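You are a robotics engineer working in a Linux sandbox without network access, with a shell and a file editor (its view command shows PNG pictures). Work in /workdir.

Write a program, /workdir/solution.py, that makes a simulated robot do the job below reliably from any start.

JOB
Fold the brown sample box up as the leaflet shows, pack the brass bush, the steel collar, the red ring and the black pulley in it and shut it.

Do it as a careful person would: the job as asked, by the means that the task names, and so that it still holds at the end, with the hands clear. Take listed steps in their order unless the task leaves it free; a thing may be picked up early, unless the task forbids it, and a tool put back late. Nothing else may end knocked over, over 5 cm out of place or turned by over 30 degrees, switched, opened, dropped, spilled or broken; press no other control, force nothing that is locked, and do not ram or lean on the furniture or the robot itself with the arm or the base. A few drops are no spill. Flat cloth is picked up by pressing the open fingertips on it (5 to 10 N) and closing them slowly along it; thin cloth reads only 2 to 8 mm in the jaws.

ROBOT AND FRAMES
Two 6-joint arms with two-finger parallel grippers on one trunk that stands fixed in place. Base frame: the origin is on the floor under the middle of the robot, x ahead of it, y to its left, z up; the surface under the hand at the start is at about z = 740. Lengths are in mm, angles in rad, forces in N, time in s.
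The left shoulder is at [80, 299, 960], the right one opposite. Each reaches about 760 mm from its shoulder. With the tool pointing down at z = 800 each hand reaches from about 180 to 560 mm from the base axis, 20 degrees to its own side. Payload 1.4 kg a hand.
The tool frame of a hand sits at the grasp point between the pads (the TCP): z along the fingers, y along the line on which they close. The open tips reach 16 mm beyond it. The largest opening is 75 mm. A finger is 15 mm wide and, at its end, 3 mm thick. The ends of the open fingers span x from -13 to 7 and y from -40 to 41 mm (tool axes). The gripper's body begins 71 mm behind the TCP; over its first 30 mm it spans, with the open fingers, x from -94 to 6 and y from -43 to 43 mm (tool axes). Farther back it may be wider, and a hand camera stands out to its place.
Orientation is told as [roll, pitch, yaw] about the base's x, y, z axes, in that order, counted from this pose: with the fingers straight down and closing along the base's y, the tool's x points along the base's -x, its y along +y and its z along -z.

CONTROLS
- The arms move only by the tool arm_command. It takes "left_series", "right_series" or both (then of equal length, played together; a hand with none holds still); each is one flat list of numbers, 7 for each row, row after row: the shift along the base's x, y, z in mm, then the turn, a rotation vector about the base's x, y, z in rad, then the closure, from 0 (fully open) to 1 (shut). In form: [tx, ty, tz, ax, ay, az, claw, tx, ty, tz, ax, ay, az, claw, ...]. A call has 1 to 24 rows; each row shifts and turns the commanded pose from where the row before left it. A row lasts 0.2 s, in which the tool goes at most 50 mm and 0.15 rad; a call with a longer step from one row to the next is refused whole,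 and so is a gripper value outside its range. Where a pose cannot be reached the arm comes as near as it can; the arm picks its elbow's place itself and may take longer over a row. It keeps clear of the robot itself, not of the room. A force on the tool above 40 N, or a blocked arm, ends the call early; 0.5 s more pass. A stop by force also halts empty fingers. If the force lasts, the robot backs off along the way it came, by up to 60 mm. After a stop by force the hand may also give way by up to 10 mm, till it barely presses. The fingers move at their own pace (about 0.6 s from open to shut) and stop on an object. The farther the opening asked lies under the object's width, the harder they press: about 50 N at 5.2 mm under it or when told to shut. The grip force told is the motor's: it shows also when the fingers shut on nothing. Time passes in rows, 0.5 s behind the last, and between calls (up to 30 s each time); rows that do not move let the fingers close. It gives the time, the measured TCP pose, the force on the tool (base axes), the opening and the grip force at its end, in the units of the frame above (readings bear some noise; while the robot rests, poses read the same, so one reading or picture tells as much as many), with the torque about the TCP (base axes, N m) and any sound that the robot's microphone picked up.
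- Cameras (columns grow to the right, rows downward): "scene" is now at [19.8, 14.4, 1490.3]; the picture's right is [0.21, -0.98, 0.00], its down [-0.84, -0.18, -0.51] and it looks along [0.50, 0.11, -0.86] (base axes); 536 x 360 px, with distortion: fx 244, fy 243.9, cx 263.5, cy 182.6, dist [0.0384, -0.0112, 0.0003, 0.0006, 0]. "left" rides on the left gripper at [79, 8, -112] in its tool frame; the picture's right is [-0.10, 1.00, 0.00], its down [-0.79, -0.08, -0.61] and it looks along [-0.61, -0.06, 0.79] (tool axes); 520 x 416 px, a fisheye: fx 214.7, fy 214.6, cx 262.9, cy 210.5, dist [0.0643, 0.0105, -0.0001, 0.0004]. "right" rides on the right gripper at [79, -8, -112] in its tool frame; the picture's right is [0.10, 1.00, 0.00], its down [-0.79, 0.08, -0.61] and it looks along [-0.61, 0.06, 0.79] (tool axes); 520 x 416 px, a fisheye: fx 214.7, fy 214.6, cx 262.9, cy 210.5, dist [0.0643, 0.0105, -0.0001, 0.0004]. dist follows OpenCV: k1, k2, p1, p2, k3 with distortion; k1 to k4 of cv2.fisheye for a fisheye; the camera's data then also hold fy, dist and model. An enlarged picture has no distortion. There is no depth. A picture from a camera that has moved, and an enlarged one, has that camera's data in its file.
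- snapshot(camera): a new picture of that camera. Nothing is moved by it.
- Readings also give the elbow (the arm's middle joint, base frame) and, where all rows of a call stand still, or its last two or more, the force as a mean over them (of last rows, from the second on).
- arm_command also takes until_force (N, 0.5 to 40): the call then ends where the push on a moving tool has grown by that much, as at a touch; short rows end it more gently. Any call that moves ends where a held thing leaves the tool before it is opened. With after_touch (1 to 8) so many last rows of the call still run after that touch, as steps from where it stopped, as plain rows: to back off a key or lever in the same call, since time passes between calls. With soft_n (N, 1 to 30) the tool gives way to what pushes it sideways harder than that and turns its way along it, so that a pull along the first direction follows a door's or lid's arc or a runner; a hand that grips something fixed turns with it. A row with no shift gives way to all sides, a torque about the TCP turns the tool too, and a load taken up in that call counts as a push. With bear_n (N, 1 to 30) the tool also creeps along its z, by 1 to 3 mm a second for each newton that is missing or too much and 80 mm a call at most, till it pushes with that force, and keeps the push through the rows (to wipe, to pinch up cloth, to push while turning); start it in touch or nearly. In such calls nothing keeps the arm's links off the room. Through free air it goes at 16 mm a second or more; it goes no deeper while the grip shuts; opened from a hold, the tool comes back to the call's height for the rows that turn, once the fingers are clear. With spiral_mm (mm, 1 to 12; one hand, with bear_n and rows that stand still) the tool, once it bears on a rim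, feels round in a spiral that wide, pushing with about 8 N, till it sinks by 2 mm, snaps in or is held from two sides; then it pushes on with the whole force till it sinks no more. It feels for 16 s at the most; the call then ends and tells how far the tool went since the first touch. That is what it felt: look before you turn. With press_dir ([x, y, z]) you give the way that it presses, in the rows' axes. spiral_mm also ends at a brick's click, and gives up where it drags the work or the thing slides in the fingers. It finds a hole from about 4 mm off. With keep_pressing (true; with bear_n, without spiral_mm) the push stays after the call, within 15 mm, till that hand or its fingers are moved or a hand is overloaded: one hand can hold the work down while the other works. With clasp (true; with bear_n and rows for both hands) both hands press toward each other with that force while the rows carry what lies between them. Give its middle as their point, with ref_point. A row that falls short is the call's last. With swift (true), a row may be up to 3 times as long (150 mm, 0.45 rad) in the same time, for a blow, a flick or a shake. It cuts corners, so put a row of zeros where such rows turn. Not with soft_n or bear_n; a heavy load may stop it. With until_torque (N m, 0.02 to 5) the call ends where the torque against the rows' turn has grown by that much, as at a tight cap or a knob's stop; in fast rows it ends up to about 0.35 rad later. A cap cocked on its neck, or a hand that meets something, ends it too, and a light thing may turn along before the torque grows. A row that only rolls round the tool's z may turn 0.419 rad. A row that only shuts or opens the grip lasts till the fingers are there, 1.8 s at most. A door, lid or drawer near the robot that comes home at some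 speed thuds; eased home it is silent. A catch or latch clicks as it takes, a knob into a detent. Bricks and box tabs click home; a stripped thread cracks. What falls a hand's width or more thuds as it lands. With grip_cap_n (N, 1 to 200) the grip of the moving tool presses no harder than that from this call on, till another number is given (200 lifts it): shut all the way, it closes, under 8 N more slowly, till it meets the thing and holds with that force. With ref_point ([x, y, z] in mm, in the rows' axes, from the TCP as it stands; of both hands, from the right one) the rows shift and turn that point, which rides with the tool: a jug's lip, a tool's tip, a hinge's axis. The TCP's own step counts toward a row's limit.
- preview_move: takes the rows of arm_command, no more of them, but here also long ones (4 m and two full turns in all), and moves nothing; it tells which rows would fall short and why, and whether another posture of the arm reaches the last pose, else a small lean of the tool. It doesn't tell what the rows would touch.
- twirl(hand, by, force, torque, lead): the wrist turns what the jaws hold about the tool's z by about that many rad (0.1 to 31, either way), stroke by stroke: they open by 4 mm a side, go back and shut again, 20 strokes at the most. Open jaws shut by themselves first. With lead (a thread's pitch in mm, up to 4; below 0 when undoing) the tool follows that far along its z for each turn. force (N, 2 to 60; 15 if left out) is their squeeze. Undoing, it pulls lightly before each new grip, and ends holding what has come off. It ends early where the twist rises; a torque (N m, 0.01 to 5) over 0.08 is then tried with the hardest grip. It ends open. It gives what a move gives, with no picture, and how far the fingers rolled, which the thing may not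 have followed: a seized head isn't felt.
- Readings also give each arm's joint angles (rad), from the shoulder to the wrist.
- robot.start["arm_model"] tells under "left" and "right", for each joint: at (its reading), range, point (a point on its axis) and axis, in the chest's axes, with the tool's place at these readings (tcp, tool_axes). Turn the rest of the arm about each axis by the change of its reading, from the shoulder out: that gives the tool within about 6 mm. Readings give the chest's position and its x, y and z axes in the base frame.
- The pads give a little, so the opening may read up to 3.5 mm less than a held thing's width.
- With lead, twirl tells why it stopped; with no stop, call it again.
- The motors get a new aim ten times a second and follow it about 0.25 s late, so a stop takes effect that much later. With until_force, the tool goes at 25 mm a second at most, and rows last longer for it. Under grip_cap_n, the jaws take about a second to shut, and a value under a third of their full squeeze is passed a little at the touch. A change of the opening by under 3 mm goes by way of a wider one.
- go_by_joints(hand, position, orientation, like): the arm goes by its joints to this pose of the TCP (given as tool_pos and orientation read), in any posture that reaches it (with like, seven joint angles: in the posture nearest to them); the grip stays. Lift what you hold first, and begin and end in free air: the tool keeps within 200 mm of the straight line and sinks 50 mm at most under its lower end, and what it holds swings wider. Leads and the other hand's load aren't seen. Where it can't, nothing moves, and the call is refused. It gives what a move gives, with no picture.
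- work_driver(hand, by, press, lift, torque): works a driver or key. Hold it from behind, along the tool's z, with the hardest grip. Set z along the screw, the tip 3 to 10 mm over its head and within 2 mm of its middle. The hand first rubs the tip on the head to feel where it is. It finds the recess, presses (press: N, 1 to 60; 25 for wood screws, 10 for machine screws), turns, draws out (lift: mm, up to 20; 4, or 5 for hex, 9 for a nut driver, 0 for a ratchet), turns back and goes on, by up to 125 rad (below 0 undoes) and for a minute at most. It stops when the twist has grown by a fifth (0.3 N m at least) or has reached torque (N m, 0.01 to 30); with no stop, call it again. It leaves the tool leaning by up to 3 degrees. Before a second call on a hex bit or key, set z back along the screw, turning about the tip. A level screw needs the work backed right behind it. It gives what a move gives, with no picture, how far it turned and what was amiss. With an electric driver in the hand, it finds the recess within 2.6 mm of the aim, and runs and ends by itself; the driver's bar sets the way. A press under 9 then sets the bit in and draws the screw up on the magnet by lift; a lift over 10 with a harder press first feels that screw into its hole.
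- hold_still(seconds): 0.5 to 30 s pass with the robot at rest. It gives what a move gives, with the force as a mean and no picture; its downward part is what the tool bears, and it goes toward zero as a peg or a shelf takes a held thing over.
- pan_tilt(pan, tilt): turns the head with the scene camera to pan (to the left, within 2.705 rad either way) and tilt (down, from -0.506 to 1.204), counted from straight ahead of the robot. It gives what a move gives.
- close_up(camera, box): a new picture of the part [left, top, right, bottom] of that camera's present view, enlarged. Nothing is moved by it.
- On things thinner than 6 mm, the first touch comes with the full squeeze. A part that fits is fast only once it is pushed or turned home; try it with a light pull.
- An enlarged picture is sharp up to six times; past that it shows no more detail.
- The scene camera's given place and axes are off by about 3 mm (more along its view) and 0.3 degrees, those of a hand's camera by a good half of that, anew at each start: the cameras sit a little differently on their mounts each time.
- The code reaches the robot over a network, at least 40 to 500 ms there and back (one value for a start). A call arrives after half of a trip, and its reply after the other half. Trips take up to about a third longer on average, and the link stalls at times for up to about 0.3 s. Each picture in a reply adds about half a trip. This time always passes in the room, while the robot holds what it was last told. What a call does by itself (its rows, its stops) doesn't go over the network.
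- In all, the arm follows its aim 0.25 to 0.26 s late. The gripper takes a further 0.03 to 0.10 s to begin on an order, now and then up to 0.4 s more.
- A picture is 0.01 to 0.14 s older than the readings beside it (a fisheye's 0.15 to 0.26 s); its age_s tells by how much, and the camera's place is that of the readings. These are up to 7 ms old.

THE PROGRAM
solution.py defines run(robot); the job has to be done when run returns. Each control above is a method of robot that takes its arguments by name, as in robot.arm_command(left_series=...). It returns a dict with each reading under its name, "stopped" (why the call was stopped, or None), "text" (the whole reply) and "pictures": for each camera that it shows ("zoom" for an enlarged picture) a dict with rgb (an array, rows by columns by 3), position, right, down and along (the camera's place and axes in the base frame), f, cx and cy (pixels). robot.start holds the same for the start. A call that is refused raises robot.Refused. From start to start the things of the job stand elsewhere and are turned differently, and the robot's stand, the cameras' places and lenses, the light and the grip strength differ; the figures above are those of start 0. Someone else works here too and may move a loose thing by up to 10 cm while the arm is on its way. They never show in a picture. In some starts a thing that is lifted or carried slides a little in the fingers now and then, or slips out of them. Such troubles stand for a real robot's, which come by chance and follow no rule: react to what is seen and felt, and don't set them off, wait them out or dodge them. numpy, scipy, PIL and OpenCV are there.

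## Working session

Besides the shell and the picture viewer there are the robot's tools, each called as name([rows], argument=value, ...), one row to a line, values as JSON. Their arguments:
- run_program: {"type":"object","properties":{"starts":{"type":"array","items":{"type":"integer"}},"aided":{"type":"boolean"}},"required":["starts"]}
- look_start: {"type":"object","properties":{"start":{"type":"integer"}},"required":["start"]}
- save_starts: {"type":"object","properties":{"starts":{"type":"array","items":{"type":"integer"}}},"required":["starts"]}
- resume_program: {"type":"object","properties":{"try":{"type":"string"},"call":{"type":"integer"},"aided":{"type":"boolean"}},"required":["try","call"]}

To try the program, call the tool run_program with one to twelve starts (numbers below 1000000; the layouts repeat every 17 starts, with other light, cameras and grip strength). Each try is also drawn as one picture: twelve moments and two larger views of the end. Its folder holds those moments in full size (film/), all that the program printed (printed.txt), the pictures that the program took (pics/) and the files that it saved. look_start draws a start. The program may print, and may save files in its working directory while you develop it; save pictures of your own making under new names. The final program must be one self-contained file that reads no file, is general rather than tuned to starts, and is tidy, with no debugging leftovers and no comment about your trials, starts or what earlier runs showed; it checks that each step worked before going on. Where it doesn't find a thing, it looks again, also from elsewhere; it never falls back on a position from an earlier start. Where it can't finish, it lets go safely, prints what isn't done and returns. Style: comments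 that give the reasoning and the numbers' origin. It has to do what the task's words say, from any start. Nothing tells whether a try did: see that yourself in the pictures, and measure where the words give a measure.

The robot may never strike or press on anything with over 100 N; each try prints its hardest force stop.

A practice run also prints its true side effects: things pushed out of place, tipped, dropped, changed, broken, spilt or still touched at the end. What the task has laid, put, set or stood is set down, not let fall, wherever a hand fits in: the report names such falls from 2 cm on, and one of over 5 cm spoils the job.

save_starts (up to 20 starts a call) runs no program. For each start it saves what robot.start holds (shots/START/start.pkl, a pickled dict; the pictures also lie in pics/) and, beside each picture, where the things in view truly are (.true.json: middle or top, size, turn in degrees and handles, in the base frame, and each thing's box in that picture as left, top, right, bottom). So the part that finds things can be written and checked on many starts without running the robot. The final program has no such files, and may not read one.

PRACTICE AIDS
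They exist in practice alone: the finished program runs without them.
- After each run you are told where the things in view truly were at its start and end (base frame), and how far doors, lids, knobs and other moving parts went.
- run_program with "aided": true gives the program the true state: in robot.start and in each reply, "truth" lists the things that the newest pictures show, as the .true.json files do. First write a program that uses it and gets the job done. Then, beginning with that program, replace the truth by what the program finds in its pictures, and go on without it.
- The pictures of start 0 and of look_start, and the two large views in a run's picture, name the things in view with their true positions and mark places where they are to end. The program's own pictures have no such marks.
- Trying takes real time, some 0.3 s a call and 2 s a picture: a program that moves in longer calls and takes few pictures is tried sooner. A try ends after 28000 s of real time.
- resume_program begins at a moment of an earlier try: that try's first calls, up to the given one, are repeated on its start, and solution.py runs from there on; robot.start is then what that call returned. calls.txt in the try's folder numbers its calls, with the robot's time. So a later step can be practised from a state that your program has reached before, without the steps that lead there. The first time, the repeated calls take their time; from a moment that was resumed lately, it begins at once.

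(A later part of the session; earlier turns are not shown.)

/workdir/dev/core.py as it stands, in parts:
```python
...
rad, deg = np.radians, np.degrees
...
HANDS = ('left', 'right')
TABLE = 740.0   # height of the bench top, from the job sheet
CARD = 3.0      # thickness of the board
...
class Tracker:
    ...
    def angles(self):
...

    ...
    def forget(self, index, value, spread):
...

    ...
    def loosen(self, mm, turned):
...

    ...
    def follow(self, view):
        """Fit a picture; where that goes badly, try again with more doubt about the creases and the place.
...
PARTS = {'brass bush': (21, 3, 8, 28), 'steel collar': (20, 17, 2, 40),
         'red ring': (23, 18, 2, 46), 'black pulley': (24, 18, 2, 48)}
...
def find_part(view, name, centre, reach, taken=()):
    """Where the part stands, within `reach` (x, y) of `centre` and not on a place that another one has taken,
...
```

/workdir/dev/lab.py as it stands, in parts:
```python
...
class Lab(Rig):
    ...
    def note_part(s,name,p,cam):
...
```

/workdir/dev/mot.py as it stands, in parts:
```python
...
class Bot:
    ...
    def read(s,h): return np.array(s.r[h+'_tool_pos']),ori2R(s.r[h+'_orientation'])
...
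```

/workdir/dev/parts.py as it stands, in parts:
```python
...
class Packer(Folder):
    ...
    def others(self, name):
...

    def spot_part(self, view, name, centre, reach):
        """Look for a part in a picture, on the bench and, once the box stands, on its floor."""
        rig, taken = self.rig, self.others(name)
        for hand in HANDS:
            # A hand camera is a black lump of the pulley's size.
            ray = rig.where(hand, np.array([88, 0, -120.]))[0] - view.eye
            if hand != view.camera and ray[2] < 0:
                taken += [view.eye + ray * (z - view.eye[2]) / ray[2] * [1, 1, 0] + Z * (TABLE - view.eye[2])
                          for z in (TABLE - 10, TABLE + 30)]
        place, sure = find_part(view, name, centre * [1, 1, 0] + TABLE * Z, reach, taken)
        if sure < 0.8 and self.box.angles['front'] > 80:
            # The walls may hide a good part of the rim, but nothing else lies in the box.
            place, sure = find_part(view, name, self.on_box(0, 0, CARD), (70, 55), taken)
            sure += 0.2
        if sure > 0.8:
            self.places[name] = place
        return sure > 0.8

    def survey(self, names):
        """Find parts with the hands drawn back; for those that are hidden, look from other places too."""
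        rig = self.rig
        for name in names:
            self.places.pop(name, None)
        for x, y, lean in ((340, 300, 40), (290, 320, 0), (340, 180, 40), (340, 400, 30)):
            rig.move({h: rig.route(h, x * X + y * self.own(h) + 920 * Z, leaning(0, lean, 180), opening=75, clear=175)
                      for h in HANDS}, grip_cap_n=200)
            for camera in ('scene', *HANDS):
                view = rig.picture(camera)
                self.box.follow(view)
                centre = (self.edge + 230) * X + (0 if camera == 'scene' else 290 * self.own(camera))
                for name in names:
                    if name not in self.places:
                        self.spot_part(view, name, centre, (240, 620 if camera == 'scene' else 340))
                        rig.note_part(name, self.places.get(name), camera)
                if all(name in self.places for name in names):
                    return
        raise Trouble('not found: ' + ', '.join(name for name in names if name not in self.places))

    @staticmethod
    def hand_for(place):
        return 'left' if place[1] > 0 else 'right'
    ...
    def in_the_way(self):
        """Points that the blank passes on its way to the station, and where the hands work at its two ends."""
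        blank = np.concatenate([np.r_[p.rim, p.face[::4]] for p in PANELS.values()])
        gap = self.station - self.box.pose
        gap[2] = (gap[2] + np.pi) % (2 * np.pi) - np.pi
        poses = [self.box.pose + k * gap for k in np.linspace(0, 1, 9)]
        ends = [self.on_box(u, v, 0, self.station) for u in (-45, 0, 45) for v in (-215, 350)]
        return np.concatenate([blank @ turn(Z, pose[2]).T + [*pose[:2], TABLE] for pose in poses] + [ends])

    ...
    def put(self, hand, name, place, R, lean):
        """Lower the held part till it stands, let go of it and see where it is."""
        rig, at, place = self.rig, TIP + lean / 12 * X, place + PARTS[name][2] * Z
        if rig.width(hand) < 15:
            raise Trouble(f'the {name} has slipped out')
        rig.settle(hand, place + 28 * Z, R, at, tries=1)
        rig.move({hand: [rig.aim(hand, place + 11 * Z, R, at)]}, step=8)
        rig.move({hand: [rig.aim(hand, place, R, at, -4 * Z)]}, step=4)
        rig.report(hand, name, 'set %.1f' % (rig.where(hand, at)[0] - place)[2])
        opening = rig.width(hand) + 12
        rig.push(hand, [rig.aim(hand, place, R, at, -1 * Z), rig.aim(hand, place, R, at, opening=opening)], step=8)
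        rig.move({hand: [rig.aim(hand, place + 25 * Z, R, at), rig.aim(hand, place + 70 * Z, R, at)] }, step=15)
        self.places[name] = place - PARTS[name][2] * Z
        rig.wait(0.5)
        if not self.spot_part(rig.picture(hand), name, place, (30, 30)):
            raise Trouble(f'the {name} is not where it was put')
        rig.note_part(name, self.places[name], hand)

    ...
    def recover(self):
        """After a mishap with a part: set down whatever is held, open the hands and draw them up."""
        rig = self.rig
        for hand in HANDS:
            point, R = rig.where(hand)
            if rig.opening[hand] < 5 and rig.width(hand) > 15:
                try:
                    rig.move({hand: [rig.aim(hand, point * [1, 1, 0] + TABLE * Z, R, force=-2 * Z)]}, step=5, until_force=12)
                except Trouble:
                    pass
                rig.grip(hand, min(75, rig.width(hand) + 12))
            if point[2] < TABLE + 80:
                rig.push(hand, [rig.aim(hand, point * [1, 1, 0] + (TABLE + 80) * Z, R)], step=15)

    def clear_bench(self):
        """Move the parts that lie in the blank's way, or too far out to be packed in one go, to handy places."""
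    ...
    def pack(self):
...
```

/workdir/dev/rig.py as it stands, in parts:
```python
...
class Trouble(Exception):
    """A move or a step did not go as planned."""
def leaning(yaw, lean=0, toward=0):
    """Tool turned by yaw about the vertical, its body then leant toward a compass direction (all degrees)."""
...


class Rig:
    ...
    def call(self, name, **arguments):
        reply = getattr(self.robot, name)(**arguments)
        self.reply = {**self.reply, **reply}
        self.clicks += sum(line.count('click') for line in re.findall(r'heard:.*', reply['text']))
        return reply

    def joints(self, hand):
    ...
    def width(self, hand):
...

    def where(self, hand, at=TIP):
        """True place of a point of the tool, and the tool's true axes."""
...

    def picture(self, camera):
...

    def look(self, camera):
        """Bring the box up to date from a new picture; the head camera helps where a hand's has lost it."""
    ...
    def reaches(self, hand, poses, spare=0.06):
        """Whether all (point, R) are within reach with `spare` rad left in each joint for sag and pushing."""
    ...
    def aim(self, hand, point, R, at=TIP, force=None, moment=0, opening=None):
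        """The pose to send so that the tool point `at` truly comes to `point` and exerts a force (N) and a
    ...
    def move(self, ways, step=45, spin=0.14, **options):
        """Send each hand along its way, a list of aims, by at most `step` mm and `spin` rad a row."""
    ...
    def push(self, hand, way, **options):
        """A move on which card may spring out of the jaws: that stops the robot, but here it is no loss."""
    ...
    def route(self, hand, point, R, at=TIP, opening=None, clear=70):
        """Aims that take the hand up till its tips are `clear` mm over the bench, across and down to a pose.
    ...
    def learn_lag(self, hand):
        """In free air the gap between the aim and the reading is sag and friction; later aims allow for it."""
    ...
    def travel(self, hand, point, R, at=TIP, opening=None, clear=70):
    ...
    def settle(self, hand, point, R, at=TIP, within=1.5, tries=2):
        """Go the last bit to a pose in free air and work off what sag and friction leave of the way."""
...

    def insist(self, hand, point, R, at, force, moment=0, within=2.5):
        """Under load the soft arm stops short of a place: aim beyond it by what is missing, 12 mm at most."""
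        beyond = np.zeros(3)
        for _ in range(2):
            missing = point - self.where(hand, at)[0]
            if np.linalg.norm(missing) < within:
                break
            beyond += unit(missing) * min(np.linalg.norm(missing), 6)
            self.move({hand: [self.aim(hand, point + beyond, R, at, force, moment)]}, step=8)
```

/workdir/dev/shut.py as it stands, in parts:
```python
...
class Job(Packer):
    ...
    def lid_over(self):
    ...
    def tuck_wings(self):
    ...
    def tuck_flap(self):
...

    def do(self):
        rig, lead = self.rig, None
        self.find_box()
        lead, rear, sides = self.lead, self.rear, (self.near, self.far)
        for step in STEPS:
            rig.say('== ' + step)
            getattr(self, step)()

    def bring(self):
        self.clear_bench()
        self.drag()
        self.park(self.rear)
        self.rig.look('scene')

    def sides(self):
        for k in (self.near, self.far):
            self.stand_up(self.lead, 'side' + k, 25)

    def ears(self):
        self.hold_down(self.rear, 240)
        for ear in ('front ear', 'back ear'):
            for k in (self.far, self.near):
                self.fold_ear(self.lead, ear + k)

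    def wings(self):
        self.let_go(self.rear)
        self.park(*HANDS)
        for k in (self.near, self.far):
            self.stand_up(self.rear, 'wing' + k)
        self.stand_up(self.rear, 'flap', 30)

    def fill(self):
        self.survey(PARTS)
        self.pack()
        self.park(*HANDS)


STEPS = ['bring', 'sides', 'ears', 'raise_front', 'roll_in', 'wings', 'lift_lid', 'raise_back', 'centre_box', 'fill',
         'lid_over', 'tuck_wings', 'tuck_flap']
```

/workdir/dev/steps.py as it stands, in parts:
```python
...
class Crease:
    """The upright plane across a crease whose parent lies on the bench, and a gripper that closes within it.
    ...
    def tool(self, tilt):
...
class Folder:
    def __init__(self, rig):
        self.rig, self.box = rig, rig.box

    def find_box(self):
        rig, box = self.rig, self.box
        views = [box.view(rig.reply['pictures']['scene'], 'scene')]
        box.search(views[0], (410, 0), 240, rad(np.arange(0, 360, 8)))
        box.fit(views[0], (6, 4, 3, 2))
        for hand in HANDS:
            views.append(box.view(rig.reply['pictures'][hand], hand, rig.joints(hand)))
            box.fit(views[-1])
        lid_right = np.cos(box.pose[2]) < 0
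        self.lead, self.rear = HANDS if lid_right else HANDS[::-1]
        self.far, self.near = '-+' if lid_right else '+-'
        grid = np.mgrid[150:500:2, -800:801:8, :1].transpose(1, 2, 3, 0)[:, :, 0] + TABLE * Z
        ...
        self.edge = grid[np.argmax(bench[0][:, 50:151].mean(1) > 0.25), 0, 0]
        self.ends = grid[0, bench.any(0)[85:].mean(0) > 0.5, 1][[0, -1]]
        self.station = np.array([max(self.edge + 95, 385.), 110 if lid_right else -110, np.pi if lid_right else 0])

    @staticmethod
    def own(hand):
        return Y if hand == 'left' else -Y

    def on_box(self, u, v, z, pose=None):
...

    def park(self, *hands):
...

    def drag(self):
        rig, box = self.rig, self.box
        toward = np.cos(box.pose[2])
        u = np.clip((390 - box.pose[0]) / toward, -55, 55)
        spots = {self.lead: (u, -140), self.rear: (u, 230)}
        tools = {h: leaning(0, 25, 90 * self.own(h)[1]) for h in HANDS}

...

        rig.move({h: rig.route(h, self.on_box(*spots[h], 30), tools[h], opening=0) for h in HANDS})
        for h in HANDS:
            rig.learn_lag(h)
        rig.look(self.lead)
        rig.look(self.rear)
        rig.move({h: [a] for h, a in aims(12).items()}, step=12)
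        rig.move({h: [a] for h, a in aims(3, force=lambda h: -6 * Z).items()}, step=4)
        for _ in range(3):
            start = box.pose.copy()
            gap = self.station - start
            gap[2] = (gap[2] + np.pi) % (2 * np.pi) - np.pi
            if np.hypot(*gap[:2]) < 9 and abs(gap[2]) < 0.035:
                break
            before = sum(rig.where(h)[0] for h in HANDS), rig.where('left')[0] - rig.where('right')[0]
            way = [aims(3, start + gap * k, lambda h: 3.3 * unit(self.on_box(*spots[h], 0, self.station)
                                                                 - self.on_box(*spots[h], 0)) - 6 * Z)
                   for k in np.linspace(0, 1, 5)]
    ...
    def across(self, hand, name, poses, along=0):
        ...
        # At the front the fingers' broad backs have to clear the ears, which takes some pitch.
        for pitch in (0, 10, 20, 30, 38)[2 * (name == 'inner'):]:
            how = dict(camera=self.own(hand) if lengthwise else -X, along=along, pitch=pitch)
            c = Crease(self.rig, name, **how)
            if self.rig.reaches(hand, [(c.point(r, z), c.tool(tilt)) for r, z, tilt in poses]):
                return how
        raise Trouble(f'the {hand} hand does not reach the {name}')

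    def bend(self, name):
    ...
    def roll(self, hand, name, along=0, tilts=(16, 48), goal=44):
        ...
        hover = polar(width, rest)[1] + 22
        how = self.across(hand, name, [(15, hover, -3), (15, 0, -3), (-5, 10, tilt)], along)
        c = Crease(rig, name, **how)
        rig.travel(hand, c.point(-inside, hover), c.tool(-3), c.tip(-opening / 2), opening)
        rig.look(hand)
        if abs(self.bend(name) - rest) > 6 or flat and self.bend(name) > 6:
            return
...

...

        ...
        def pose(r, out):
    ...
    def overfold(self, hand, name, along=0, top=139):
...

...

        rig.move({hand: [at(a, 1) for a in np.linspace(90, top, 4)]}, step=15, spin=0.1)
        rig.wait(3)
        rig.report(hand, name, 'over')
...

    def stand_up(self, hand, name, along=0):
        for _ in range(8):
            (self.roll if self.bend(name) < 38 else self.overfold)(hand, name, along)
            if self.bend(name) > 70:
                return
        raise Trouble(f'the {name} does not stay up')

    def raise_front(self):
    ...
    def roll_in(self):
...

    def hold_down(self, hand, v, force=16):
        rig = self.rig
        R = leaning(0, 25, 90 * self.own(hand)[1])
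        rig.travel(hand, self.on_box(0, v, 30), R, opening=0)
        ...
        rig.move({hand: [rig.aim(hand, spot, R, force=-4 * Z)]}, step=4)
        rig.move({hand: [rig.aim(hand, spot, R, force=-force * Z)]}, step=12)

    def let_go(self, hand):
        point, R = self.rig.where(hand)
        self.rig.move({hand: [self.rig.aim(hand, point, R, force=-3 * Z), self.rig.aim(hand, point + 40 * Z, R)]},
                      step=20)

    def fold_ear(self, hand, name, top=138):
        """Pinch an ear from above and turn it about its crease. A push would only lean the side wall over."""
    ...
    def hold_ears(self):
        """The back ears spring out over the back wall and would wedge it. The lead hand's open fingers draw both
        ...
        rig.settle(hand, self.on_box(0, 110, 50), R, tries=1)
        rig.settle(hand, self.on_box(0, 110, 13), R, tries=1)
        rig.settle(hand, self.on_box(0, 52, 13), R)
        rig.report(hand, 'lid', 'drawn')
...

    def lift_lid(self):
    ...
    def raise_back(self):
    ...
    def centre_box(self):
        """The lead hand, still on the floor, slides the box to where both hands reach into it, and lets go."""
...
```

```bash
cd /workdir/dev; python3 - <<'EOF'
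s=open('steps.py').read()
def rep(a,b,n=1):
    global s
    assert s.count(a)>=1,a
    s=s.replace(a,b)
rep('''        self.rig, self.box = rig, rig.box
''','''        self.rig, self.box = rig, rig.box
        self.held_down = False
''')
rep("max(self.edge + 95, 385.), 110 if lid_right else -110","max(self.edge + 88, 385.), 125 if lid_right else -125")
rep('''    def drag(self):
        rig, box = self.rig, self.box
        toward = np.cos(box.pose[2])
        u = np.clip((390 - box.pose[0]) / toward, -55, 55)
        spots = {self.lead: (u, -140), self.rear: (u, 230)}
''','''    def gap(self):
        """Shift and turn from the box's place to the station."""
        gap = self.station - self.box.pose
        return np.r_[gap[:2], (gap[2] + np.pi) % (2 * np.pi) - np.pi]

    def drag(self):
        rig, box = self.rig, self.box
        u = np.clip((390 - box.pose[0]) / np.cos(box.pose[2]), -55, 55) * (box.angles['side' + self.near] < 15)
        spots = {self.lead: (u, -140 if box.angles['front'] < 15 else 25), self.rear: (u, 230)}
''')
rep("rig.move({h: rig.route(h, self.on_box(*spots[h], 30), tools[h], opening=0) for h in HANDS})\n        for h in HANDS:\n            rig.learn_lag(h)\n        rig.look(self.lead)\n        rig.look(self.rear)\n",
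"""for _ in range(3):
            before = box.pose.copy()
            rig.move({h: rig.route(h, self.on_box(*spots[h], 30), tools[h], opening=0) for h in HANDS})
            for h in (self.lead, self.rear):
                rig.learn_lag(h)
                rig.look(h)
            if np.hypot(*(box.pose - before)[:2]) < 20:
                break
""")
rep('''            start = box.pose.copy()
            gap = self.station - start
            gap[2] = (gap[2] + np.pi) % (2 * np.pi) - np.pi
''','''            start, gap = box.pose.copy(), self.gap()
''')
rep('''        for pitch in (0, 10, 20, 30, 38)[2 * (name == 'inner'):]:
            how = dict(camera=self.own(hand) if lengthwise else -X, along=along, pitch=pitch)
            c = Crease(self.rig, name, **how)
            if self.rig.reaches(hand, [(c.point(r, z), c.tool(tilt)) for r, z, tilt in poses]):
                return how
''','''        pitches = (0, 10, 20, 30, 38)[2 * (name == 'inner'):]
        # The box wanders by a centimetre or so under the hand, and may be brought back to the station.
        for shifts in ([-12 * X, 12 * X, self.gap() * [1, 1, 0]], [-4 * X, 4 * X], [0 * X]):
            for pitch in pitches:
                how = dict(camera=self.own(hand) if lengthwise else -X, along=along, pitch=pitch)
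                c = Crease(self.rig, name, **how)
                if self.rig.reaches(hand, ((c.point(r, z) + shift, c.tool(tilt)) for r, z, tilt in poses for shift in shifts)):
                    return how
''')
rep("[(15, hover, -3), (15, 0, -3), (-5, 10, tilt)]","[(20, max(hover, 60), -3), (20, 0, -3), (-5, 10, tilt)]")
rep('''            return
        c = Crease(rig, name, **how)

        def at(angle, load, r=r):''','''            return
        # Held by a panel, the box goes where the hand goes: back to the station, if it has wandered.
        self.box.forget(np.arange(3), self.box.pose + self.gap(), [4, 4, 0.02])
        c = Crease(rig, name, **how)

        def at(angle, load, r=r):''')
rep("        rig.move({hand: [at(a, 1) for a in np.linspace(90, top, 4)]}, step=15, spin=0.1)\n","        rig.push(hand, [at(90, 0)], step=6, spin=0.04)\n        rig.move({hand: [at(a, 1) for a in np.linspace(90, top, 4)]}, step=15, spin=0.1)\n")
rep('''            (self.roll if self.bend(name) < 38 else self.overfold)(hand, name, along)
            if self.bend(name) > 70:
                return
''','''            if self.bend(name) > 72:
                return
            (self.roll if self.bend(name) < 38 else self.overfold)(hand, name, along)
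''')
rep('''    def hold_down(self, hand, v, force=16):
        rig = self.rig
        R =''','''    def hold_down(self, v=240, force=16):
        rig, hand = self.rig, self.rear
        if self.held_down:
            return
        R =''')
rep('''force=-force * Z)]}, step=12)

    def let_go(self, hand):
''','''force=-force * Z)]}, step=12)
        self.held_down = True

    def let_go(self, hand):
        self.held_down = False
''')
rep('''        rig.settle(hand, self.on_box(0, 110, 13), R, tries=1)
''','''        rig.settle(hand, self.on_box(0, 110, 13 + 33 * np.tan(rad(self.box.angles['back']))), R, tries=1)
''')
open('steps.py','w').write(s)

s=open('rig.py').read()
rep('''        reply = getattr(self.robot, name)(**arguments)
''','''        try:
            reply = getattr(self.robot, name)(**arguments)
        except self.robot.Refused as refusal:
            raise Trouble(str(refusal))
''')
a=s.index("\n    def insist(");s=s[:a]
open('rig.py','w').write(s)

s=open('parts.py').read()
a=s.index("    def spot_part(");b=s.index("    @staticmethod\n    def hand_for")
s=s[:a]+'''    def spot_part(self, view, name, centre, reach):
        """Look for a part in a picture, on the bench or, where `centre` lies on it, on the box's floor."""
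        rig, taken = self.rig, self.others(name)
        for hand in HANDS:
            # A hand camera is a black lump of the pulley's size.
            ray = rig.where(hand, np.array([88, 0, -120.]))[0] - view.eye
            if hand != view.camera and ray[2] < 0:
                taken += [view.eye + ray * (z - view.eye[2]) / ray[2] * [1, 1, 0] + Z * (TABLE - view.eye[2])
                          for z in (TABLE - 10, TABLE + 30)]
        place, sure = find_part(view, name, centre, reach, taken)
        rig.say('%s %.2f' % (name, sure))
        # In the box the walls and the other parts hide a good share of the rim.
        found = sure > (0.6 if centre[2] > TABLE else 0.8)
        if found:
            self.places[name] = place
        return found

    def survey(self, names):
        """Find parts with the hands drawn back; for those that are hidden, look from other places too."""
        rig = self.rig
        for name in names:
            self.places.pop(name, None)

        def search(view, centre, reach):
            for name in names:
                if name not in self.places:
                    self.spot_part(view, name, centre, reach)
                    rig.note_part(name, self.places.get(name), view.camera)
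            return all(name in self.places for name in names)

        for x, y, lean in ((340, 300, 40), (290, 320, 0), (340, 180, 40), (340, 400, 30)):
            rig.move({h: rig.route(h, x * X + y * self.own(h) + 920 * Z, leaning(0, lean, 180), opening=75, clear=175)
                      for h in HANDS}, grip_cap_n=200)
            for camera in ('scene', *HANDS):
                view = rig.picture(camera)
                self.box.follow(view)
                centre = (self.edge + 230) * X + (0 if camera == 'scene' else 290 * self.own(camera)) + TABLE * Z
                if search(view, centre, (240, 620 if camera == 'scene' else 340)):
                    return
            if lean == 0 and self.box.angles['front'] > 80 and search(self.peer_in(), self.on_box(0, 0, CARD), (70, 55)):
                return
        raise Trouble('not found: ' + ', '.join(name for name in names if name not in self.places))

    def peer_in(self):
        """A picture from straight over the open box."""
        rig, hand = self.rig, self.lead
        side = self.own(hand)
        rig.travel(hand, self.on_box(0, 0, 75) - 45 * side, leaning(-90 * side[1], 15, 90 * side[1]), opening=75, clear=130)
        view = rig.picture(hand)
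        self.box.follow(view)
        return view

'''+s[b:]
rep('''        gap = self.station - self.box.pose
        gap[2] = (gap[2] + np.pi) % (2 * np.pi) - np.pi
        poses = [self.box.pose + k * gap for''','''        poses = [self.box.pose + k * self.gap() for''')
rep("if not self.spot_part(rig.picture(hand), name, place, (30, 30)):","if not self.spot_part(rig.picture(hand), name, self.places[name], (30, 30)):")
open('parts.py','w').write(s)

s=open('shut.py').read()
a=s.index("    def do(self):")
s=s[:a]+'''    def bring(self):
        """Have the box at the station, where the hands reach all of its creases."""
        gap = self.gap()
        astray = np.hypot(*gap[:2]) > 24 or abs(gap[2]) > 0.1
        if astray and self.held_down:
            self.let_go(self.rear)
        if not self.cleared or np.hypot(*gap[:2]) > 50:
            self.clear_bench()
            self.cleared = True
        if astray:
            self.drag()
            self.park(self.rear)
            self.rig.look('scene')

    def sides(self):
        for k in (self.near, self.far):
            self.bring()
            self.stand_up(self.lead, 'side' + k, 25)

    def ears(self):
        for name in (ear + k for ear in ('back ear', 'front ear') for k in (self.far, self.near)):
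            for _ in range(3):
                if self.box.angles[name] > 70:
                    break
                self.bring()
                self.hold_down()
                self.fold_ear(self.lead, name)
            else:
                raise Trouble(f'the {name} does not stay in')

    def front(self):
        self.hold_down()
        if self.box.angles['front'] < 15:
            self.raise_front()
        self.roll_in()
        self.let_go(self.rear)
        self.park(*HANDS)

    def wings(self):
        for name, along in (('wing' + self.near, 0), ('wing' + self.far, 0), ('flap', 30)):
            self.bring()
            self.stand_up(self.rear, name, along)

    def back(self):
        if self.box.angles['back'] + self.box.angles['lid'] < 8:
            self.lift_lid()
        else:
            self.hold_ears()
        self.raise_back()
        self.centre_box()

    def fill(self):
        self.pack()
        view = self.peer_in()
        for name in PARTS:
            self.spot_part(view, name, self.places[name], (25, 25))
            self.rig.note_part(name, self.places[name], 'check')
        self.park(*HANDS)

    def shut(self):
        self.lid_over()
        self.tuck_wings()
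        self.tuck_flap()

    def back_off(self):
        """After a mishap: let go of everything, draw the hands straight back, and see how things stand."""
        rig = self.rig
        self.held_down = False
        self.recover()
        for hand in HANDS:
            point, R = rig.where(hand)
            if point[2] < TABLE + 130:
                rig.push(hand, [rig.aim(hand, point, R)], step=10)
                rig.push(hand, [(*rig.sent[hand], min(75, rig.width(hand) + 20))], grip_cap_n=200)
                p, R = rig.sent[hand]
                rig.push(hand, [(p - 55 * R[:, 2], R, None)], step=12)
        self.park(*HANDS)
        self.box.loosen(15, 0.08)
        for camera in ('scene', *HANDS):
            self.box.follow(rig.picture(camera))

    def do(self, first=0):
        if not first:
            self.find_box()
            self.cleared = False
        for step in (self.sides, self.ears, self.front, self.wings, self.back, self.fill, self.shut)[first:]:
            for attempt in range(3):
                self.rig.say('== ' + step.__name__)
                try:
                    step()
                    break
                except Trouble as trouble:
                    self.rig.say('TROUBLE ' + where_from(trouble))
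                    if attempt == 2:
                        raise
                    self.back_off()


def where_from(t):
    import traceback
    return str(t) + ' @ ' + ' '.join(f'{f.name}:{f.lineno}' for f in traceback.extract_tb(t.__traceback__)[1:])
'''
open('shut.py','w').write(s)

s=open('parts.py').read()
rep('''            if point[2] < TABLE + 80:
                rig.push(hand, [rig.aim(hand, point * [1, 1, 0] + (TABLE + 80) * Z, R)], step=15)
''','''            if point[2] < TABLE + 80 and rig.width(hand) > 15:
                rig.push(hand, [rig.aim(hand, point * [1, 1, 0] + (TABLE + 80) * Z, R)], step=15)
''')
open('parts.py','w').write(s)
EOF
grep -n "def recover" -A 16 parts.py; python3 dry.py sN,sF,eB,wN,wF 2>&1 | tail -32
```

```text
190:    def recover(self):
191-        """After a mishap with a part: set down whatever is held, open the hands and draw them up."""
192-        rig = self.rig
193-        for hand in HANDS:
194-            point, R = rig.where(hand)
195-            if rig.opening[hand] < 5 and rig.width(hand) > 15:
196-                try:
197-                    rig.move({hand: [rig.aim(hand, point * [1, 1, 0] + TABLE * Z, R, force=-2 * Z)]}, step=5, until_force=12)
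198-                except Trouble:
199-                    pass
200-                rig.grip(hand, min(75, rig.width(hand) + 12))
201-            if point[2] < TABLE + 80 and rig.width(hand) > 15:
202-                rig.push(hand, [rig.aim(hand, point * [1, 1, 0] + (TABLE + 80) * Z, R)], step=15)
203-
204-    def clear_bench(self):
205-        """Move the parts that lie in the blank's way, or too far out to be packed in one go, to handy places."""
206-        self.survey(PARTS)
     345 355 365 375 385 395 405 415 425 435 445
sN
  50  ok  ok  ok  ok  ok  ok  ok  ok  ok  ok   . 
  80  ok  ok  ok  ok  ok  ok  ok  ok  ok   .   . 
 110  ok  ok  ok  ok  ok  ok  ok  ok   .   .   . 
 140  ok  ok  ok  ok  ok  ok  ok  ok   .   .   . 
 170  ok  ok  ok  ok  ok  ok  ok   .   .   .   . 
sF
  50  ok  ok  ok  ok  ok  ok  ok  ok  ok  ok  ok 
  80  ok  ok  ok  ok  ok  ok  ok  ok  ok  ok  ok 
 110  ok  ok  ok  ok  ok  ok  ok  ok  ok  ok  ok 
 140  ok  ok  ok  ok  ok  ok  ok  ok  ok  ok  ok 
 170  ok  ok  ok  ok  ok  ok  ok  ok  ok  ok  ok 
eB
  50   .   .   .   .   .   .   .   .   .   .   . 
  80  ok  ok  ok  ok  ok   .   .   .   .   .   . 
 110  ok  ok  ok  ok  ok  ok  ok   .   .   .   . 
 140  ok  ok  ok  ok  ok  ok  ok  ok  ok   .   . 
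 170  ok  ok  ok  ok  ok  ok  ok  ok  ok  ok   . 
wN
  50  ok  ok  ok  ok  ok  ok  ok   .   .   .   . 
  80  ok  ok  ok  ok  ok  ok  ok  ok   .   .   . 
 110  ok  ok  ok  ok  ok  ok  ok  ok  ok   .   . 
 140  ok  ok  ok  ok  ok  ok  ok  ok  ok   .   . 
 170  ok  ok  ok  ok  ok  ok  ok  ok  ok  ok   . 
wF
  50  ok  ok  ok  ok  ok  ok  ok  ok  ok  ok  ok 
  80  ok  ok  ok  ok  ok  ok  ok  ok  ok  ok  ok 
 110  ok  ok  ok  ok  ok  ok  ok  ok  ok  ok  ok 
 140  ok  ok  ok  ok  ok  ok  ok  ok  ok  ok  ok 
 170  ok  ok  ok  ok  ok  ok  ok  ok  ok  ok  ok 
```

run_program(starts=[17,19,20,21,22,23,24,25,28,29,31,32], aided=true)

```text
start 17: the program ran to its end; ended at 362 s after 178 calls; force stops 0; side effects: none; picture: runs/080_start17/film.png
truly, at the start (base frame, mm): brown sample box middle [463.0, 143.0, 741.0], turned 170.0 degrees; brass bush middle [308.0, 501.0, 750.0], turned 49.0 degrees; brown sample box inside top [463.0, 141.0, 743.0], turned 170.0 degrees; steel collar middle [524.0, -161.0, 748.0], turned 71.0 degrees; red ring middle [423.0, -233.0, 749.0], turned 56.0 degrees; black pulley middle [324.0, 431.0, 749.0], turned 2.0 degrees; brown sample box right front ear middle [367.0, 264.0, 741.0], turned to -0.0 degrees (shut 90.0, open 0.0); brown sample box inner wall middle [490.0, 296.0, 741.0], turned to 0.0 degrees (shut 90.0, open 0.0); brown sample box wall top middle [485.0, 269.0, 741.0], turned to -0.0 degrees (shut 90.0, open 0.0); brown sample box right side middle [349.0, 163.0, 741.0], turned to 0.0 degrees (shut 90.0, open 0.0); brown sample box front wall middle [481.0, 242.0, 741.0], turned to -0.0 degrees (shut 90.0, open 0.0); brown sample box right back ear middle [332.0, 64.0, 741.0], turned to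 0.0 degrees (shut 90.0, open 0.0); brown sample box lid flap middle [413.0, -140.0, 741.0], turned to 0.0 degrees (shut 90.0, open 0.0); brown sample box left front ear middle [595.0, 224.0, 741.0], turned to -0.0 degrees (shut 90.0, open 0.0); brown sample box back wall middle [446.0, 44.0, 741.0], turned to -0.0 degrees (shut 90.0, open 0.0); brown sample box left side middle [577.0, 123.0, 741.0], turned to 0.0 degrees (shut 90.0, open 0.0)
truly, at the end (base frame, mm): brown sample box middle [463.0, 143.0, 741.0], turned 170.0 degrees; brass bush middle [308.0, 501.0, 750.0], turned 49.0 degrees; brown sample box inside top [463.0, 141.0, 743.0], turned 170.0 degrees; steel collar middle [524.0, -161.0, 748.0], turned 71.0 degrees; red ring middle [376.0, -346.0, 749.0], turned 37.0 degrees; black pulley middle [324.0, 431.0, 749.0], turned 2.0 degrees; brown sample box right front ear middle [367.0, 264.0, 741.0], turned to -0.0 degrees (shut 90.0, open 0.0); brown sample box left lid wing middle [532.0, -72.0, 741.0], turned to 0.0 degrees (shut 90.0, open 0.0); brown sample box lid flap middle [413.0, -140.0, 741.0], turned to 0.0 degrees (shut 90.0, open 0.0); brown sample box right side middle [349.0, 163.0, 741.0], turned to 0.0 degrees (shut 90.0, open 0.0); brown sample box lid middle [429.0, -50.0, 741.0], turned to 0.0 degrees (shut 90.0, open 0.0); brown sample box wall top middle [485.0, 269.0, 741.0], turned to -0.0 degrees (shut 90.0, open 0.0); brown sample box inner wall middle [490.0, 296.0, 741.0], turned to 0.0 degrees (shut 90.0, open 0.0); brown sample box front wall middle [481.0, 242.0, 741.0], turned to -0.0 degrees (shut 90.0, open 0.0); brown sample box left back ear middle [559.0, 24.0, 741.0], turned to 0.0 degrees (shut 90.0, open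 0.0); brown sample box back wall middle [446.0, 44.0, 741.0], turned to -0.0 degrees (shut 90.0, open 0.0)
truly, parts that move: brown sample box right front ear turns from 90 (shut) to 0 (open) degrees: -0 at the start, -0 to -0 on the way, -0 at the end; brown sample box inner wall turns from 90 (shut) to 0 (open) degrees: 0 at the start, 0 to 0 on the way, 0 at the end; brown sample box wall top turns from 90 (shut) to 0 (open) degrees: -0 at the start, -0 to -0 on the way, -0 at the end; brown sample box right side turns from 90 (shut) to 0 (open) degrees: 0 at the start, 0 to 0 on the way, 0 at the end; brown sample box front wall turns from 90 (shut) to 0 (open) degrees: -0 at the start, -0 to -0 on the way, -0 at the end; brown sample box right back ear turns from 90 (shut) to 0 (open) degrees: 0 at the start, 0 to 0 on the way, 0 at the end; brown sample box lid flap turns from 90 (shut) to 0 (open) degrees: 0 at the start, 0 to 0 on the way, 0 at the end; brown sample box left front ear turns from 90 (shut) to 0 (open) degrees: -0 at the start, -0 to -0 on the way, -0 at the end

start 19: the program ran to its end; ended at 398 s after 238 calls; force stops 1, the hardest at 40 N; side effects: none; picture: runs/080_start19/film.png
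truly, at the start (base frame, mm): brown sample box middle [332.0, 170.0, 741.0], turned 169.0 degrees; brass bush middle [294.0, 462.0, 750.0], turned -58.0 degrees; brown sample box inside top [332.0, 168.0, 743.0], turned 169.0 degrees; steel collar middle [545.0, -202.0, 748.0], turned 109.0 degrees; red ring middle [296.0, -292.0, 749.0], turned 160.0 degrees; black pulley middle [521.0, 478.0, 749.0], turned -53.0 degrees; brown sample box front wall middle [352.0, 269.0, 741.0], turned to -0.0 degrees (shut 90.0, open 0.0); brown sample box wall top middle [358.0, 296.0, 741.0], turned to -0.0 degrees (shut 90.0, open 0.0); brown sample box right front ear middle [239.0, 294.0, 741.0], turned to -0.0 degrees (shut 90.0, open 0.0); brown sample box inner wall middle [363.0, 322.0, 741.0], turned to 0.0 degrees (shut 90.0, open 0.0); brown sample box right side middle [219.0, 193.0, 741.0], turned to 0.0 degrees (shut 90.0, open 0.0); brown sample box left front ear middle [466.0, 248.0, 741.0], turned to -0.0 degrees (shut 90.0, open 0.0); brown sample box left side middle [446.0, 147.0, 741.0], turned to 0.0 degrees (shut 90.0, open 0.0); brown sample box back wall middle [312.0, 71.0, 741.0], turned to -0.0 degrees (shut 90.0, open 0.0); brown sample box right back ear middle [199.0, 95.0, 741.0], turned to 0.0 degrees (shut 90.0, open 0.0); brown sample box lid flap middle [275.0, -111.0, 741.0], turned to 0.0 degrees (shut 90.0, open 0.0)
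truly, at the end (base frame, mm): brown sample box middle [332.0, 170.0, 741.0], turned 169.0 degrees; brass bush middle [294.0, 462.0, 750.0], turned -58.0 degrees; brown sample box inside top [332.0, 168.0, 743.0], turned 169.0 degrees; steel collar middle [310.0, -378.0, 748.0], turned 49.0 degrees; red ring middle [386.0, -345.0, 749.0], turned 119.0 degrees; black pulley middle [382.0, 416.0, 749.0], turned -83.0 degrees; brown sample box wall top middle [358.0, 296.0, 741.0], turned to -0.0 degrees (shut 90.0, open 0.0); brown sample box front wall middle [352.0, 269.0, 741.0], turned to -0.0 degrees (shut 90.0, open 0.0); brown sample box inner wall middle [363.0, 322.0, 741.0], turned to 0.0 degrees (shut 90.0, open 0.0); brown sample box right front ear middle [239.0, 294.0, 741.0], turned to -0.0 degrees (shut 90.0, open 0.0); brown sample box left front ear middle [466.0, 248.0, 741.0], turned to -0.0 degrees (shut 90.0, open 0.0); brown sample box right side middle [219.0, 193.0, 741.0], turned to 0.0 degrees (shut 90.0, open 0.0); brown sample box left side middle [446.0, 147.0, 741.0], turned to 0.0 degrees (shut 90.0, open 0.0); brown sample box lid flap middle [275.0, -111.0, 741.0], turned to 0.0 degrees (shut 90.0, open 0.0); brown sample box back wall middle [312.0, 71.0, 741.0], turned to -0.0 degrees (shut 90.0, open 0.0); brown sample box right back ear middle [199.0, 95.0, 741.0], turned to 0.0 degrees (shut 90.0, open 0.0)
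truly, parts that move: brown sample box front wall turns from 90 (shut) to 0 (open) degrees: -0 at the start, -0 to -0 on the way, -0 at the end; brown sample box wall top turns from 90 (shut) to 0 (open) degrees: -0 at the start, -0 to -0 on the way, -0 at the end; brown sample box right front ear turns from 90 (shut) to 0 (open) degrees: -0 at the start, -0 to -0 on the way, -0 at the end; brown sample box inner wall turns from 90 (shut) to 0 (open) degrees: 0 at the start, 0 to 0 on the way, 0 at the end; brown sample box right side turns from 90 (shut) to 0 (open) degrees: 0 at the start, 0 to 0 on the way, 0 at the end; brown sample box left front ear turns from 90 (shut) to 0 (open) degrees: -0 at the start, -0 to -0 on the way, -0 at the end; brown sample box left side turns from 90 (shut) to 0 (open) degrees: 0 at the start, 0 to 0 on the way, 0 at the end; brown sample box back wall turns from 90 (shut) to 0 (open) degrees: -0 at the start, -0 to -0 on the way, -0 at the end

start 20: the program ran to its end; ended at 172 s after 125 calls; force stops 0; side effects: sample box inner is still touched; sample box lid is still touched; picture: runs/080_start20/film.png
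truly, at the start (base frame, mm): brown sample box middle [319.0, 78.0, 741.0], turned 155.0 degrees; brass bush middle [469.0, 347.0, 750.0], turned -89.0 degrees; brown sample box inside top [319.0, 76.0, 743.0], turned 155.0 degrees; steel collar middle [480.0, -337.0, 748.0], turned 39.0 degrees; red ring middle [453.0, -105.0, 749.0], turned -9.0 degrees; black pulley middle [241.0, 291.0, 749.0], turned 36.0 degrees; brown sample box left lid wing middle [329.0, -148.0, 741.0], turned to 0.0 degrees (shut 90.0, open 0.0); brown sample box left back ear middle [381.0, -62.0, 741.0], turned to 0.0 degrees (shut 90.0, open 0.0); brown sample box lid middle [235.0, -100.0, 741.0], turned to -0.0 degrees (shut 90.0, open 0.0); brown sample box back wall middle [276.0, -13.0, 741.0], turned to -0.0 degrees (shut 90.0, open 0.0); brown sample box wall top middle [374.0, 193.0, 741.0], turned to -0.0 degrees (shut 90.0, open 0.0); brown sample box front wall middle [362.0, 169.0, 741.0], turned to -0.0 degrees (shut 90.0, open 0.0); brown sample box inner wall middle [386.0, 218.0, 741.0], turned to -0.0 degrees (shut 90.0, open 0.0); brown sample box right front ear middle [259.0, 220.0, 741.0], turned to -0.0 degrees (shut 90.0, open 0.0); brown sample box lid flap middle [196.0, -182.0, 741.0], turned to 0.0 degrees (shut 90.0, open 0.0); brown sample box left side middle [424.0, 28.0, 741.0], turned to 0.0 degrees (shut 90.0, open 0.0)
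truly, at the end (base frame, mm): brown sample box middle [319.0, 75.0, 742.0], turned 155.0 degrees; brass bush middle [272.0, 375.0, 750.0], turned -46.0 degrees; brown sample box inside top [318.0, 74.0, 743.0], turned 155.0 degrees; steel collar middle [480.0, -337.0, 748.0], turned 39.0 degrees; red ring middle [376.0, -340.0, 749.0], turned -44.0 degrees; black pulley middle [375.0, 420.0, 749.0], turned -30.0 degrees; brown sample box inner wall middle [385.0, 216.0, 741.0], turned to 0.1 degrees (shut 90.0, open 0.0); brown sample box wall top middle [374.0, 191.0, 742.0], turned to -0.1 degrees (shut 90.0, open 0.0); brown sample box front wall middle [362.0, 167.0, 742.0], turned to 0.0 degrees (shut 90.0, open 0.0); brown sample box left lid wing middle [329.0, -150.0, 742.0], turned to 0.1 degrees (shut 90.0, open 0.0); brown sample box lid middle [235.0, -102.0, 741.0], turned to 0.0 degrees (shut 90.0, open 0.0); brown sample box lid flap middle [196.0, -184.0, 742.0], turned to 0.1 degrees (shut 90.0, open 0.0); brown sample box left front ear middle [467.0, 119.0, 742.0], turned to 0.0 degrees (shut 90.0, open 0.0); brown sample box back wall middle [276.0, -16.0, 742.0], turned to -0.0 degrees (shut 90.0, open 0.0); brown sample box left back ear middle [381.0, -64.0, 742.0], turned to 0.0 degrees (shut 90.0, open 0.0); brown sample box left side middle [424.0, 26.0, 742.0], turned to 0.0 degrees (shut 90.0, open 0.0)
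truly, parts that move: brown sample box left lid wing turns from 90 (shut) to 0 (open) degrees: 0 at the start, 0 to 0.1 on the way, 0.1 at the end; brown sample box left back ear turns from 90 (shut) to 0 (open) degrees: 0 at the start, 0 to 0 on the way, 0 at the end; brown sample box lid turns from 90 (shut) to 0 (open) degrees: -0 at the start, -0 to -0 on the way, 0 at the end; brown sample box back wall turns from 90 (shut) to 0 (open) degrees: -0 at the start, -0 to -0 on the way, -0 at the end; brown sample box wall top turns from 90 (shut) to 0 (open) degrees: -0 at the start, -0.1 to -0 on the way, -0.1 at the end; brown sample box front wall turns from 90 (shut) to 0 (open) degrees: -0 at the start, -0 to -0 on the way, 0 at the end; brown sample box inner wall turns from 90 (shut) to 0 (open) degrees: -0 at the start, -0 to 0.1 on the way, 0.1 at the end; brown sample box right front ear turns from 90 (shut) to 0 (open) degrees: -0 at the start, -0 to -0 on the way, -0 at the end

start 21: the program ran to its end; ended at 260 s after 169 calls; force stops 0; side effects: none; picture: runs/080_start21/film.png
truly, at the start (base frame, mm): brown sample box middle [420.0, 141.0, 741.0], turned 160.0 degrees; brass bush middle [537.0, 473.0, 750.0], turned -142.0 degrees; brown sample box inside top [419.0, 139.0, 743.0], turned 160.0 degrees; steel collar middle [467.0, -186.0, 748.0], turned 2.0 degrees; red ring middle [365.0, -230.0, 749.0], turned 121.0 degrees; black pulley middle [430.0, 438.0, 749.0], turned -95.0 degrees; brown sample box right lid wing middle [254.0, -11.0, 741.0], turned to 0.0 degrees (shut 90.0, open 0.0); brown sample box lid middle [354.0, -44.0, 741.0], turned to 0.0 degrees (shut 90.0, open 0.0); brown sample box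 right back ear middle [277.0, 85.0, 741.0], turned to 0.0 degrees (shut 90.0, open 0.0); brown sample box lid flap middle [323.0, -130.0, 741.0], turned to 0.0 degrees (shut 90.0, open 0.0); brown sample box back wall middle [386.0, 46.0, 741.0], turned to -0.0 degrees (shut 90.0, open 0.0); brown sample box left lid wing middle [452.0, -82.0, 741.0], turned to 0.0 degrees (shut 90.0, open 0.0); brown sample box right side middle [311.0, 180.0, 741.0], turned to 0.0 degrees (shut 90.0, open 0.0); brown sample box right front ear middle [346.0, 276.0, 741.0], turned to -0.0 degrees (shut 90.0, open 0.0); brown sample box left back ear middle [495.0, 8.0, 741.0], turned to 0.0 degrees (shut 90.0, open 0.0); brown sample box front wall middle [454.0, 236.0, 741.0], turned to -0.0 degrees (shut 90.0, open 0.0)
truly, at the end (base frame, mm): brown sample box middle [391.0, 133.0, 741.0], turned 176.0 degrees; brass bush middle [327.0, 420.0, 750.0], turned -78.0 degrees; brown sample box inside top [391.0, 131.0, 743.0], turned 176.0 degrees; steel collar middle [447.0, -342.0, 748.0], turned -20.0 degrees; red ring middle [366.0, -341.0, 749.0], turned 100.0 degrees; black pulley middle [430.0, 438.0, 749.0], turned -95.0 degrees; brown sample box right front ear middle [289.0, 242.0, 758.0], turned to 0.0 degrees (shut 90.0, open 0.0); brown sample box inner wall middle [401.0, 287.0, 742.0], turned to 0.1 degrees (shut 90.0, open 0.0); brown sample box wall top middle [399.0, 260.0, 742.0], turned to -0.1 degrees (shut 90.0, open 0.0); brown sample box front wall middle [398.0, 233.0, 742.0], turned to 0.1 degrees (shut 90.0, open 0.0); brown sample box right side middle [282.0, 140.0, 758.0], turned to 42.8 degrees (shut 90.0, open 0.0); brown sample box lid flap middle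 [372.0, -154.0, 742.0], turned to 0.2 degrees (shut 90.0, open 0.0); brown sample box left front ear middle [513.0, 227.0, 742.0], turned to 0.1 degrees (shut 90.0, open 0.0); brown sample box right lid wing middle [272.0, -59.0, 742.0], turned to 0.2 degrees (shut 90.0, open 0.0); brown sample box lid middle [378.0, -63.0, 742.0], turned to -0.1 degrees (shut 90.0, open 0.0); brown sample box right back ear middle [275.0, 40.0, 758.0], turned to 0.1 degrees (shut 90.0, open 0.0)
truly, parts that move: brown sample box right lid wing turns from 90 (shut) to 0 (open) degrees: 0 at the start, 0 to 0.2 on the way, 0.2 at the end; brown sample box lid turns from 90 (shut) to 0 (open) degrees: 0 at the start, -0.1 to 0 on the way, -0.1 at the end; brown sample box right back ear turns from 90 (shut) to 0 (open) degrees: 0 at the start, 0 to 0.1 on the way, 0.1 at the end; brown sample box lid flap turns from 90 (shut) to 0 (open) degrees: 0 at the start, 0 to 0.2 on the way, 0.2 at the end; brown sample box back wall turns from 90 (shut) to 0 (open) degrees: -0 at the start, -0.1 to 0.1 on the way, 0 at the end; brown sample box left lid wing turns from 90 (shut) to 0 (open) degrees: 0 at the start, 0 to 0.3 on the way, 0.3 at the end; brown sample box right side turns from 90 (shut) to 0 (open) degrees: 0 at the start, 0 to 80.3 on the way, 42.8 at the end; brown sample box right front ear turns from 90 (shut) to 0 (open) degrees: -0 at the start, -0 to -0 on the way, 0 at the end

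start 22: the program ran to its end; ended at 348 s after 217 calls; force stops 0; side effects: none; picture: runs/080_start22/film.png
truly, at the start (base frame, mm): brown sample box middle [451.0, -155.0, 741.0], turned -14.0 degrees; brass bush middle [575.0, 259.0, 750.0], turned 77.0 degrees; brown sample box inside top [452.0, -153.0, 743.0], turned -14.0 degrees; steel collar middle [345.0, -394.0, 748.0], turned -113.0 degrees; red ring middle [648.0, -283.0, 749.0], turned -94.0 degrees; black pulley middle [490.0, 239.0, 749.0], turned 95.0 degrees; brown sample box left front ear middle [314.0, -227.0, 741.0], turned to -0.0 degrees (shut 90.0, open 0.0); brown sample box left side middle [339.0, -127.0, 741.0], turned to 0.0 degrees (shut 90.0, open 0.0); brown sample box front wall middle [427.0, -253.0, 741.0], turned to -0.0 degrees (shut 90.0, open 0.0); brown sample box wall top middle [420.0, -279.0, 741.0], turned to -0.0 degrees (shut 90.0, open 0.0); brown sample box inner wall middle [414.0, -306.0, 741.0], turned to 0.0 degrees (shut 90.0, open 0.0); brown sample box left back ear middle [363.0, -30.0, 741.0], turned to 0.0 degrees (shut 90.0, open 0.0); brown sample box back wall middle [476.0, -57.0, 741.0], turned to -0.0 degrees (shut 90.0, open 0.0); brown sample box right front ear middle [539.0, -282.0, 741.0], turned to -0.0 degrees (shut 90.0, open 0.0); brown sample box right side middle [563.0, -183.0, 741.0], turned to 0.0 degrees (shut 90.0, open 0.0); brown sample box left lid wing middle [397.0, 64.0, 741.0], turned to 0.0 degrees (shut 90.0, open 0.0)
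truly, at the end (base frame, mm): brown sample box middle [451.0, -155.0, 741.0], turned -14.0 degrees; brass bush middle [575.0, 259.0, 750.0], turned 77.0 degrees; brown sample box inside top [452.0, -153.0, 743.0], turned -14.0 degrees; steel collar middle [377.0, -416.0, 748.0], turned -116.0 degrees; red ring middle [648.0, -283.0, 749.0], turned -94.0 degrees; black pulley middle [490.0, 239.0, 749.0], turned 95.0 degrees; brown sample box left front ear middle [314.0, -227.0, 741.0], turned to -0.0 degrees (shut 90.0, open 0.0); brown sample box inner wall middle [414.0, -306.0, 741.0], turned to 0.0 degrees (shut 90.0, open 0.0); brown sample box wall top middle [420.0, -279.0, 741.0], turned to -0.0 degrees (shut 90.0, open 0.0); brown sample box front wall middle [427.0, -253.0, 741.0], turned to -0.0 degrees (shut 90.0, open 0.0); brown sample box left side middle [339.0, -127.0, 741.0], turned to 0.0 degrees (shut 90.0, open 0.0); brown sample box right front ear middle [539.0, -282.0, 741.0], turned to -0.0 degrees (shut 90.0, open 0.0); brown sample box left lid wing middle [397.0, 64.0, 741.0], turned to 0.0 degrees (shut 90.0, open 0.0); brown sample box lid flap middle [521.0, 124.0, 741.0], turned to 0.0 degrees (shut 90.0, open 0.0); brown sample box right side middle [563.0, -183.0, 741.0], turned to 0.0 degrees (shut 90.0, open 0.0); brown sample box left back ear middle [363.0, -30.0, 741.0], turned to 0.0 degrees (shut 90.0, open 0.0)
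truly, parts that move: brown sample box left front ear turns from 90 (shut) to 0 (open) degrees: -0 at the start, -0 to -0 on the way, -0 at the end; brown sample box left side turns from 90 (shut) to 0 (open) degrees: 0 at the start, 0 to 0 on the way, 0 at the end; brown sample box front wall turns from 90 (shut) to 0 (open) degrees: -0 at the start, -0 to -0 on the way, -0 at the end; brown sample box wall top turns from 90 (shut) to 0 (open) degrees: -0 at the start, -0 to -0 on the way, -0 at the end; brown sample box inner wall turns from 90 (shut) to 0 (open) degrees: 0 at the start, 0 to 0 on the way, 0 at the end; brown sample box left back ear turns from 90 (shut) to 0 (open) degrees: 0 at the start, 0 to 0 on the way, 0 at the end; brown sample box back wall turns from 90 (shut) to 0 (open) degrees: -0 at the start, -0 to -0 on the way, -0 at the end; brown sample box right front ear turns from 90 (shut) to 0 (open) degrees: -0 at the start, -0 to -0 on the way, -0 at the end

start 23: the program ran to its end; ended at 276 s after 170 calls; force stops 0; side effects: none; picture: runs/080_start23/film.png
truly, at the start (base frame, mm): brown sample box middle [472.0, -99.0, 741.0], turned 176.0 degrees; brass bush middle [430.0, 256.0, 750.0], turned 109.0 degrees; brown sample box inside top [472.0, -101.0, 743.0], turned 176.0 degrees; red ring middle [498.0, -455.0, 749.0], turned 100.0 degrees; black pulley middle [582.0, 360.0, 749.0], turned 106.0 degrees; brown sample box right back ear middle [349.0, -190.0, 741.0], turned to 0.0 degrees (shut 90.0, open 0.0); brown sample box right side middle [356.0, -90.0, 741.0], turned to 0.0 degrees (shut 90.0, open 0.0); brown sample box right front ear middle [365.0, 12.0, 741.0], turned to -0.0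 degrees (shut 90.0, open 0.0); brown sample box right lid wing middle [351.0, -290.0, 741.0], turned to 0.0 degrees (shut 90.0, open 0.0); brown sample box back wall middle [464.0, -200.0, 741.0], turned to -0.0 degrees (shut 90.0, open 0.0); brown sample box lid middle [457.0, -295.0, 741.0], turned to 0.0 degrees (shut 90.0, open 0.0); brown sample box inner wall middle [484.0, 56.0, 741.0], turned to 0.0 degrees (shut 90.0, open 0.0); brown sample box wall top middle [482.0, 29.0, 741.0], turned to -0.0 degrees (shut 90.0, open 0.0); brown sample box front wall middle [480.0, 1.0, 741.0], turned to -0.0 degrees (shut 90.0, open 0.0); brown sample box lid flap middle [450.0, -385.0, 741.0], turned to 0.0 degrees (shut 90.0, open 0.0); brown sample box left back ear middle [579.0, -208.0, 741.0], turned to 0.0 degrees (shut 90.0, open 0.0)
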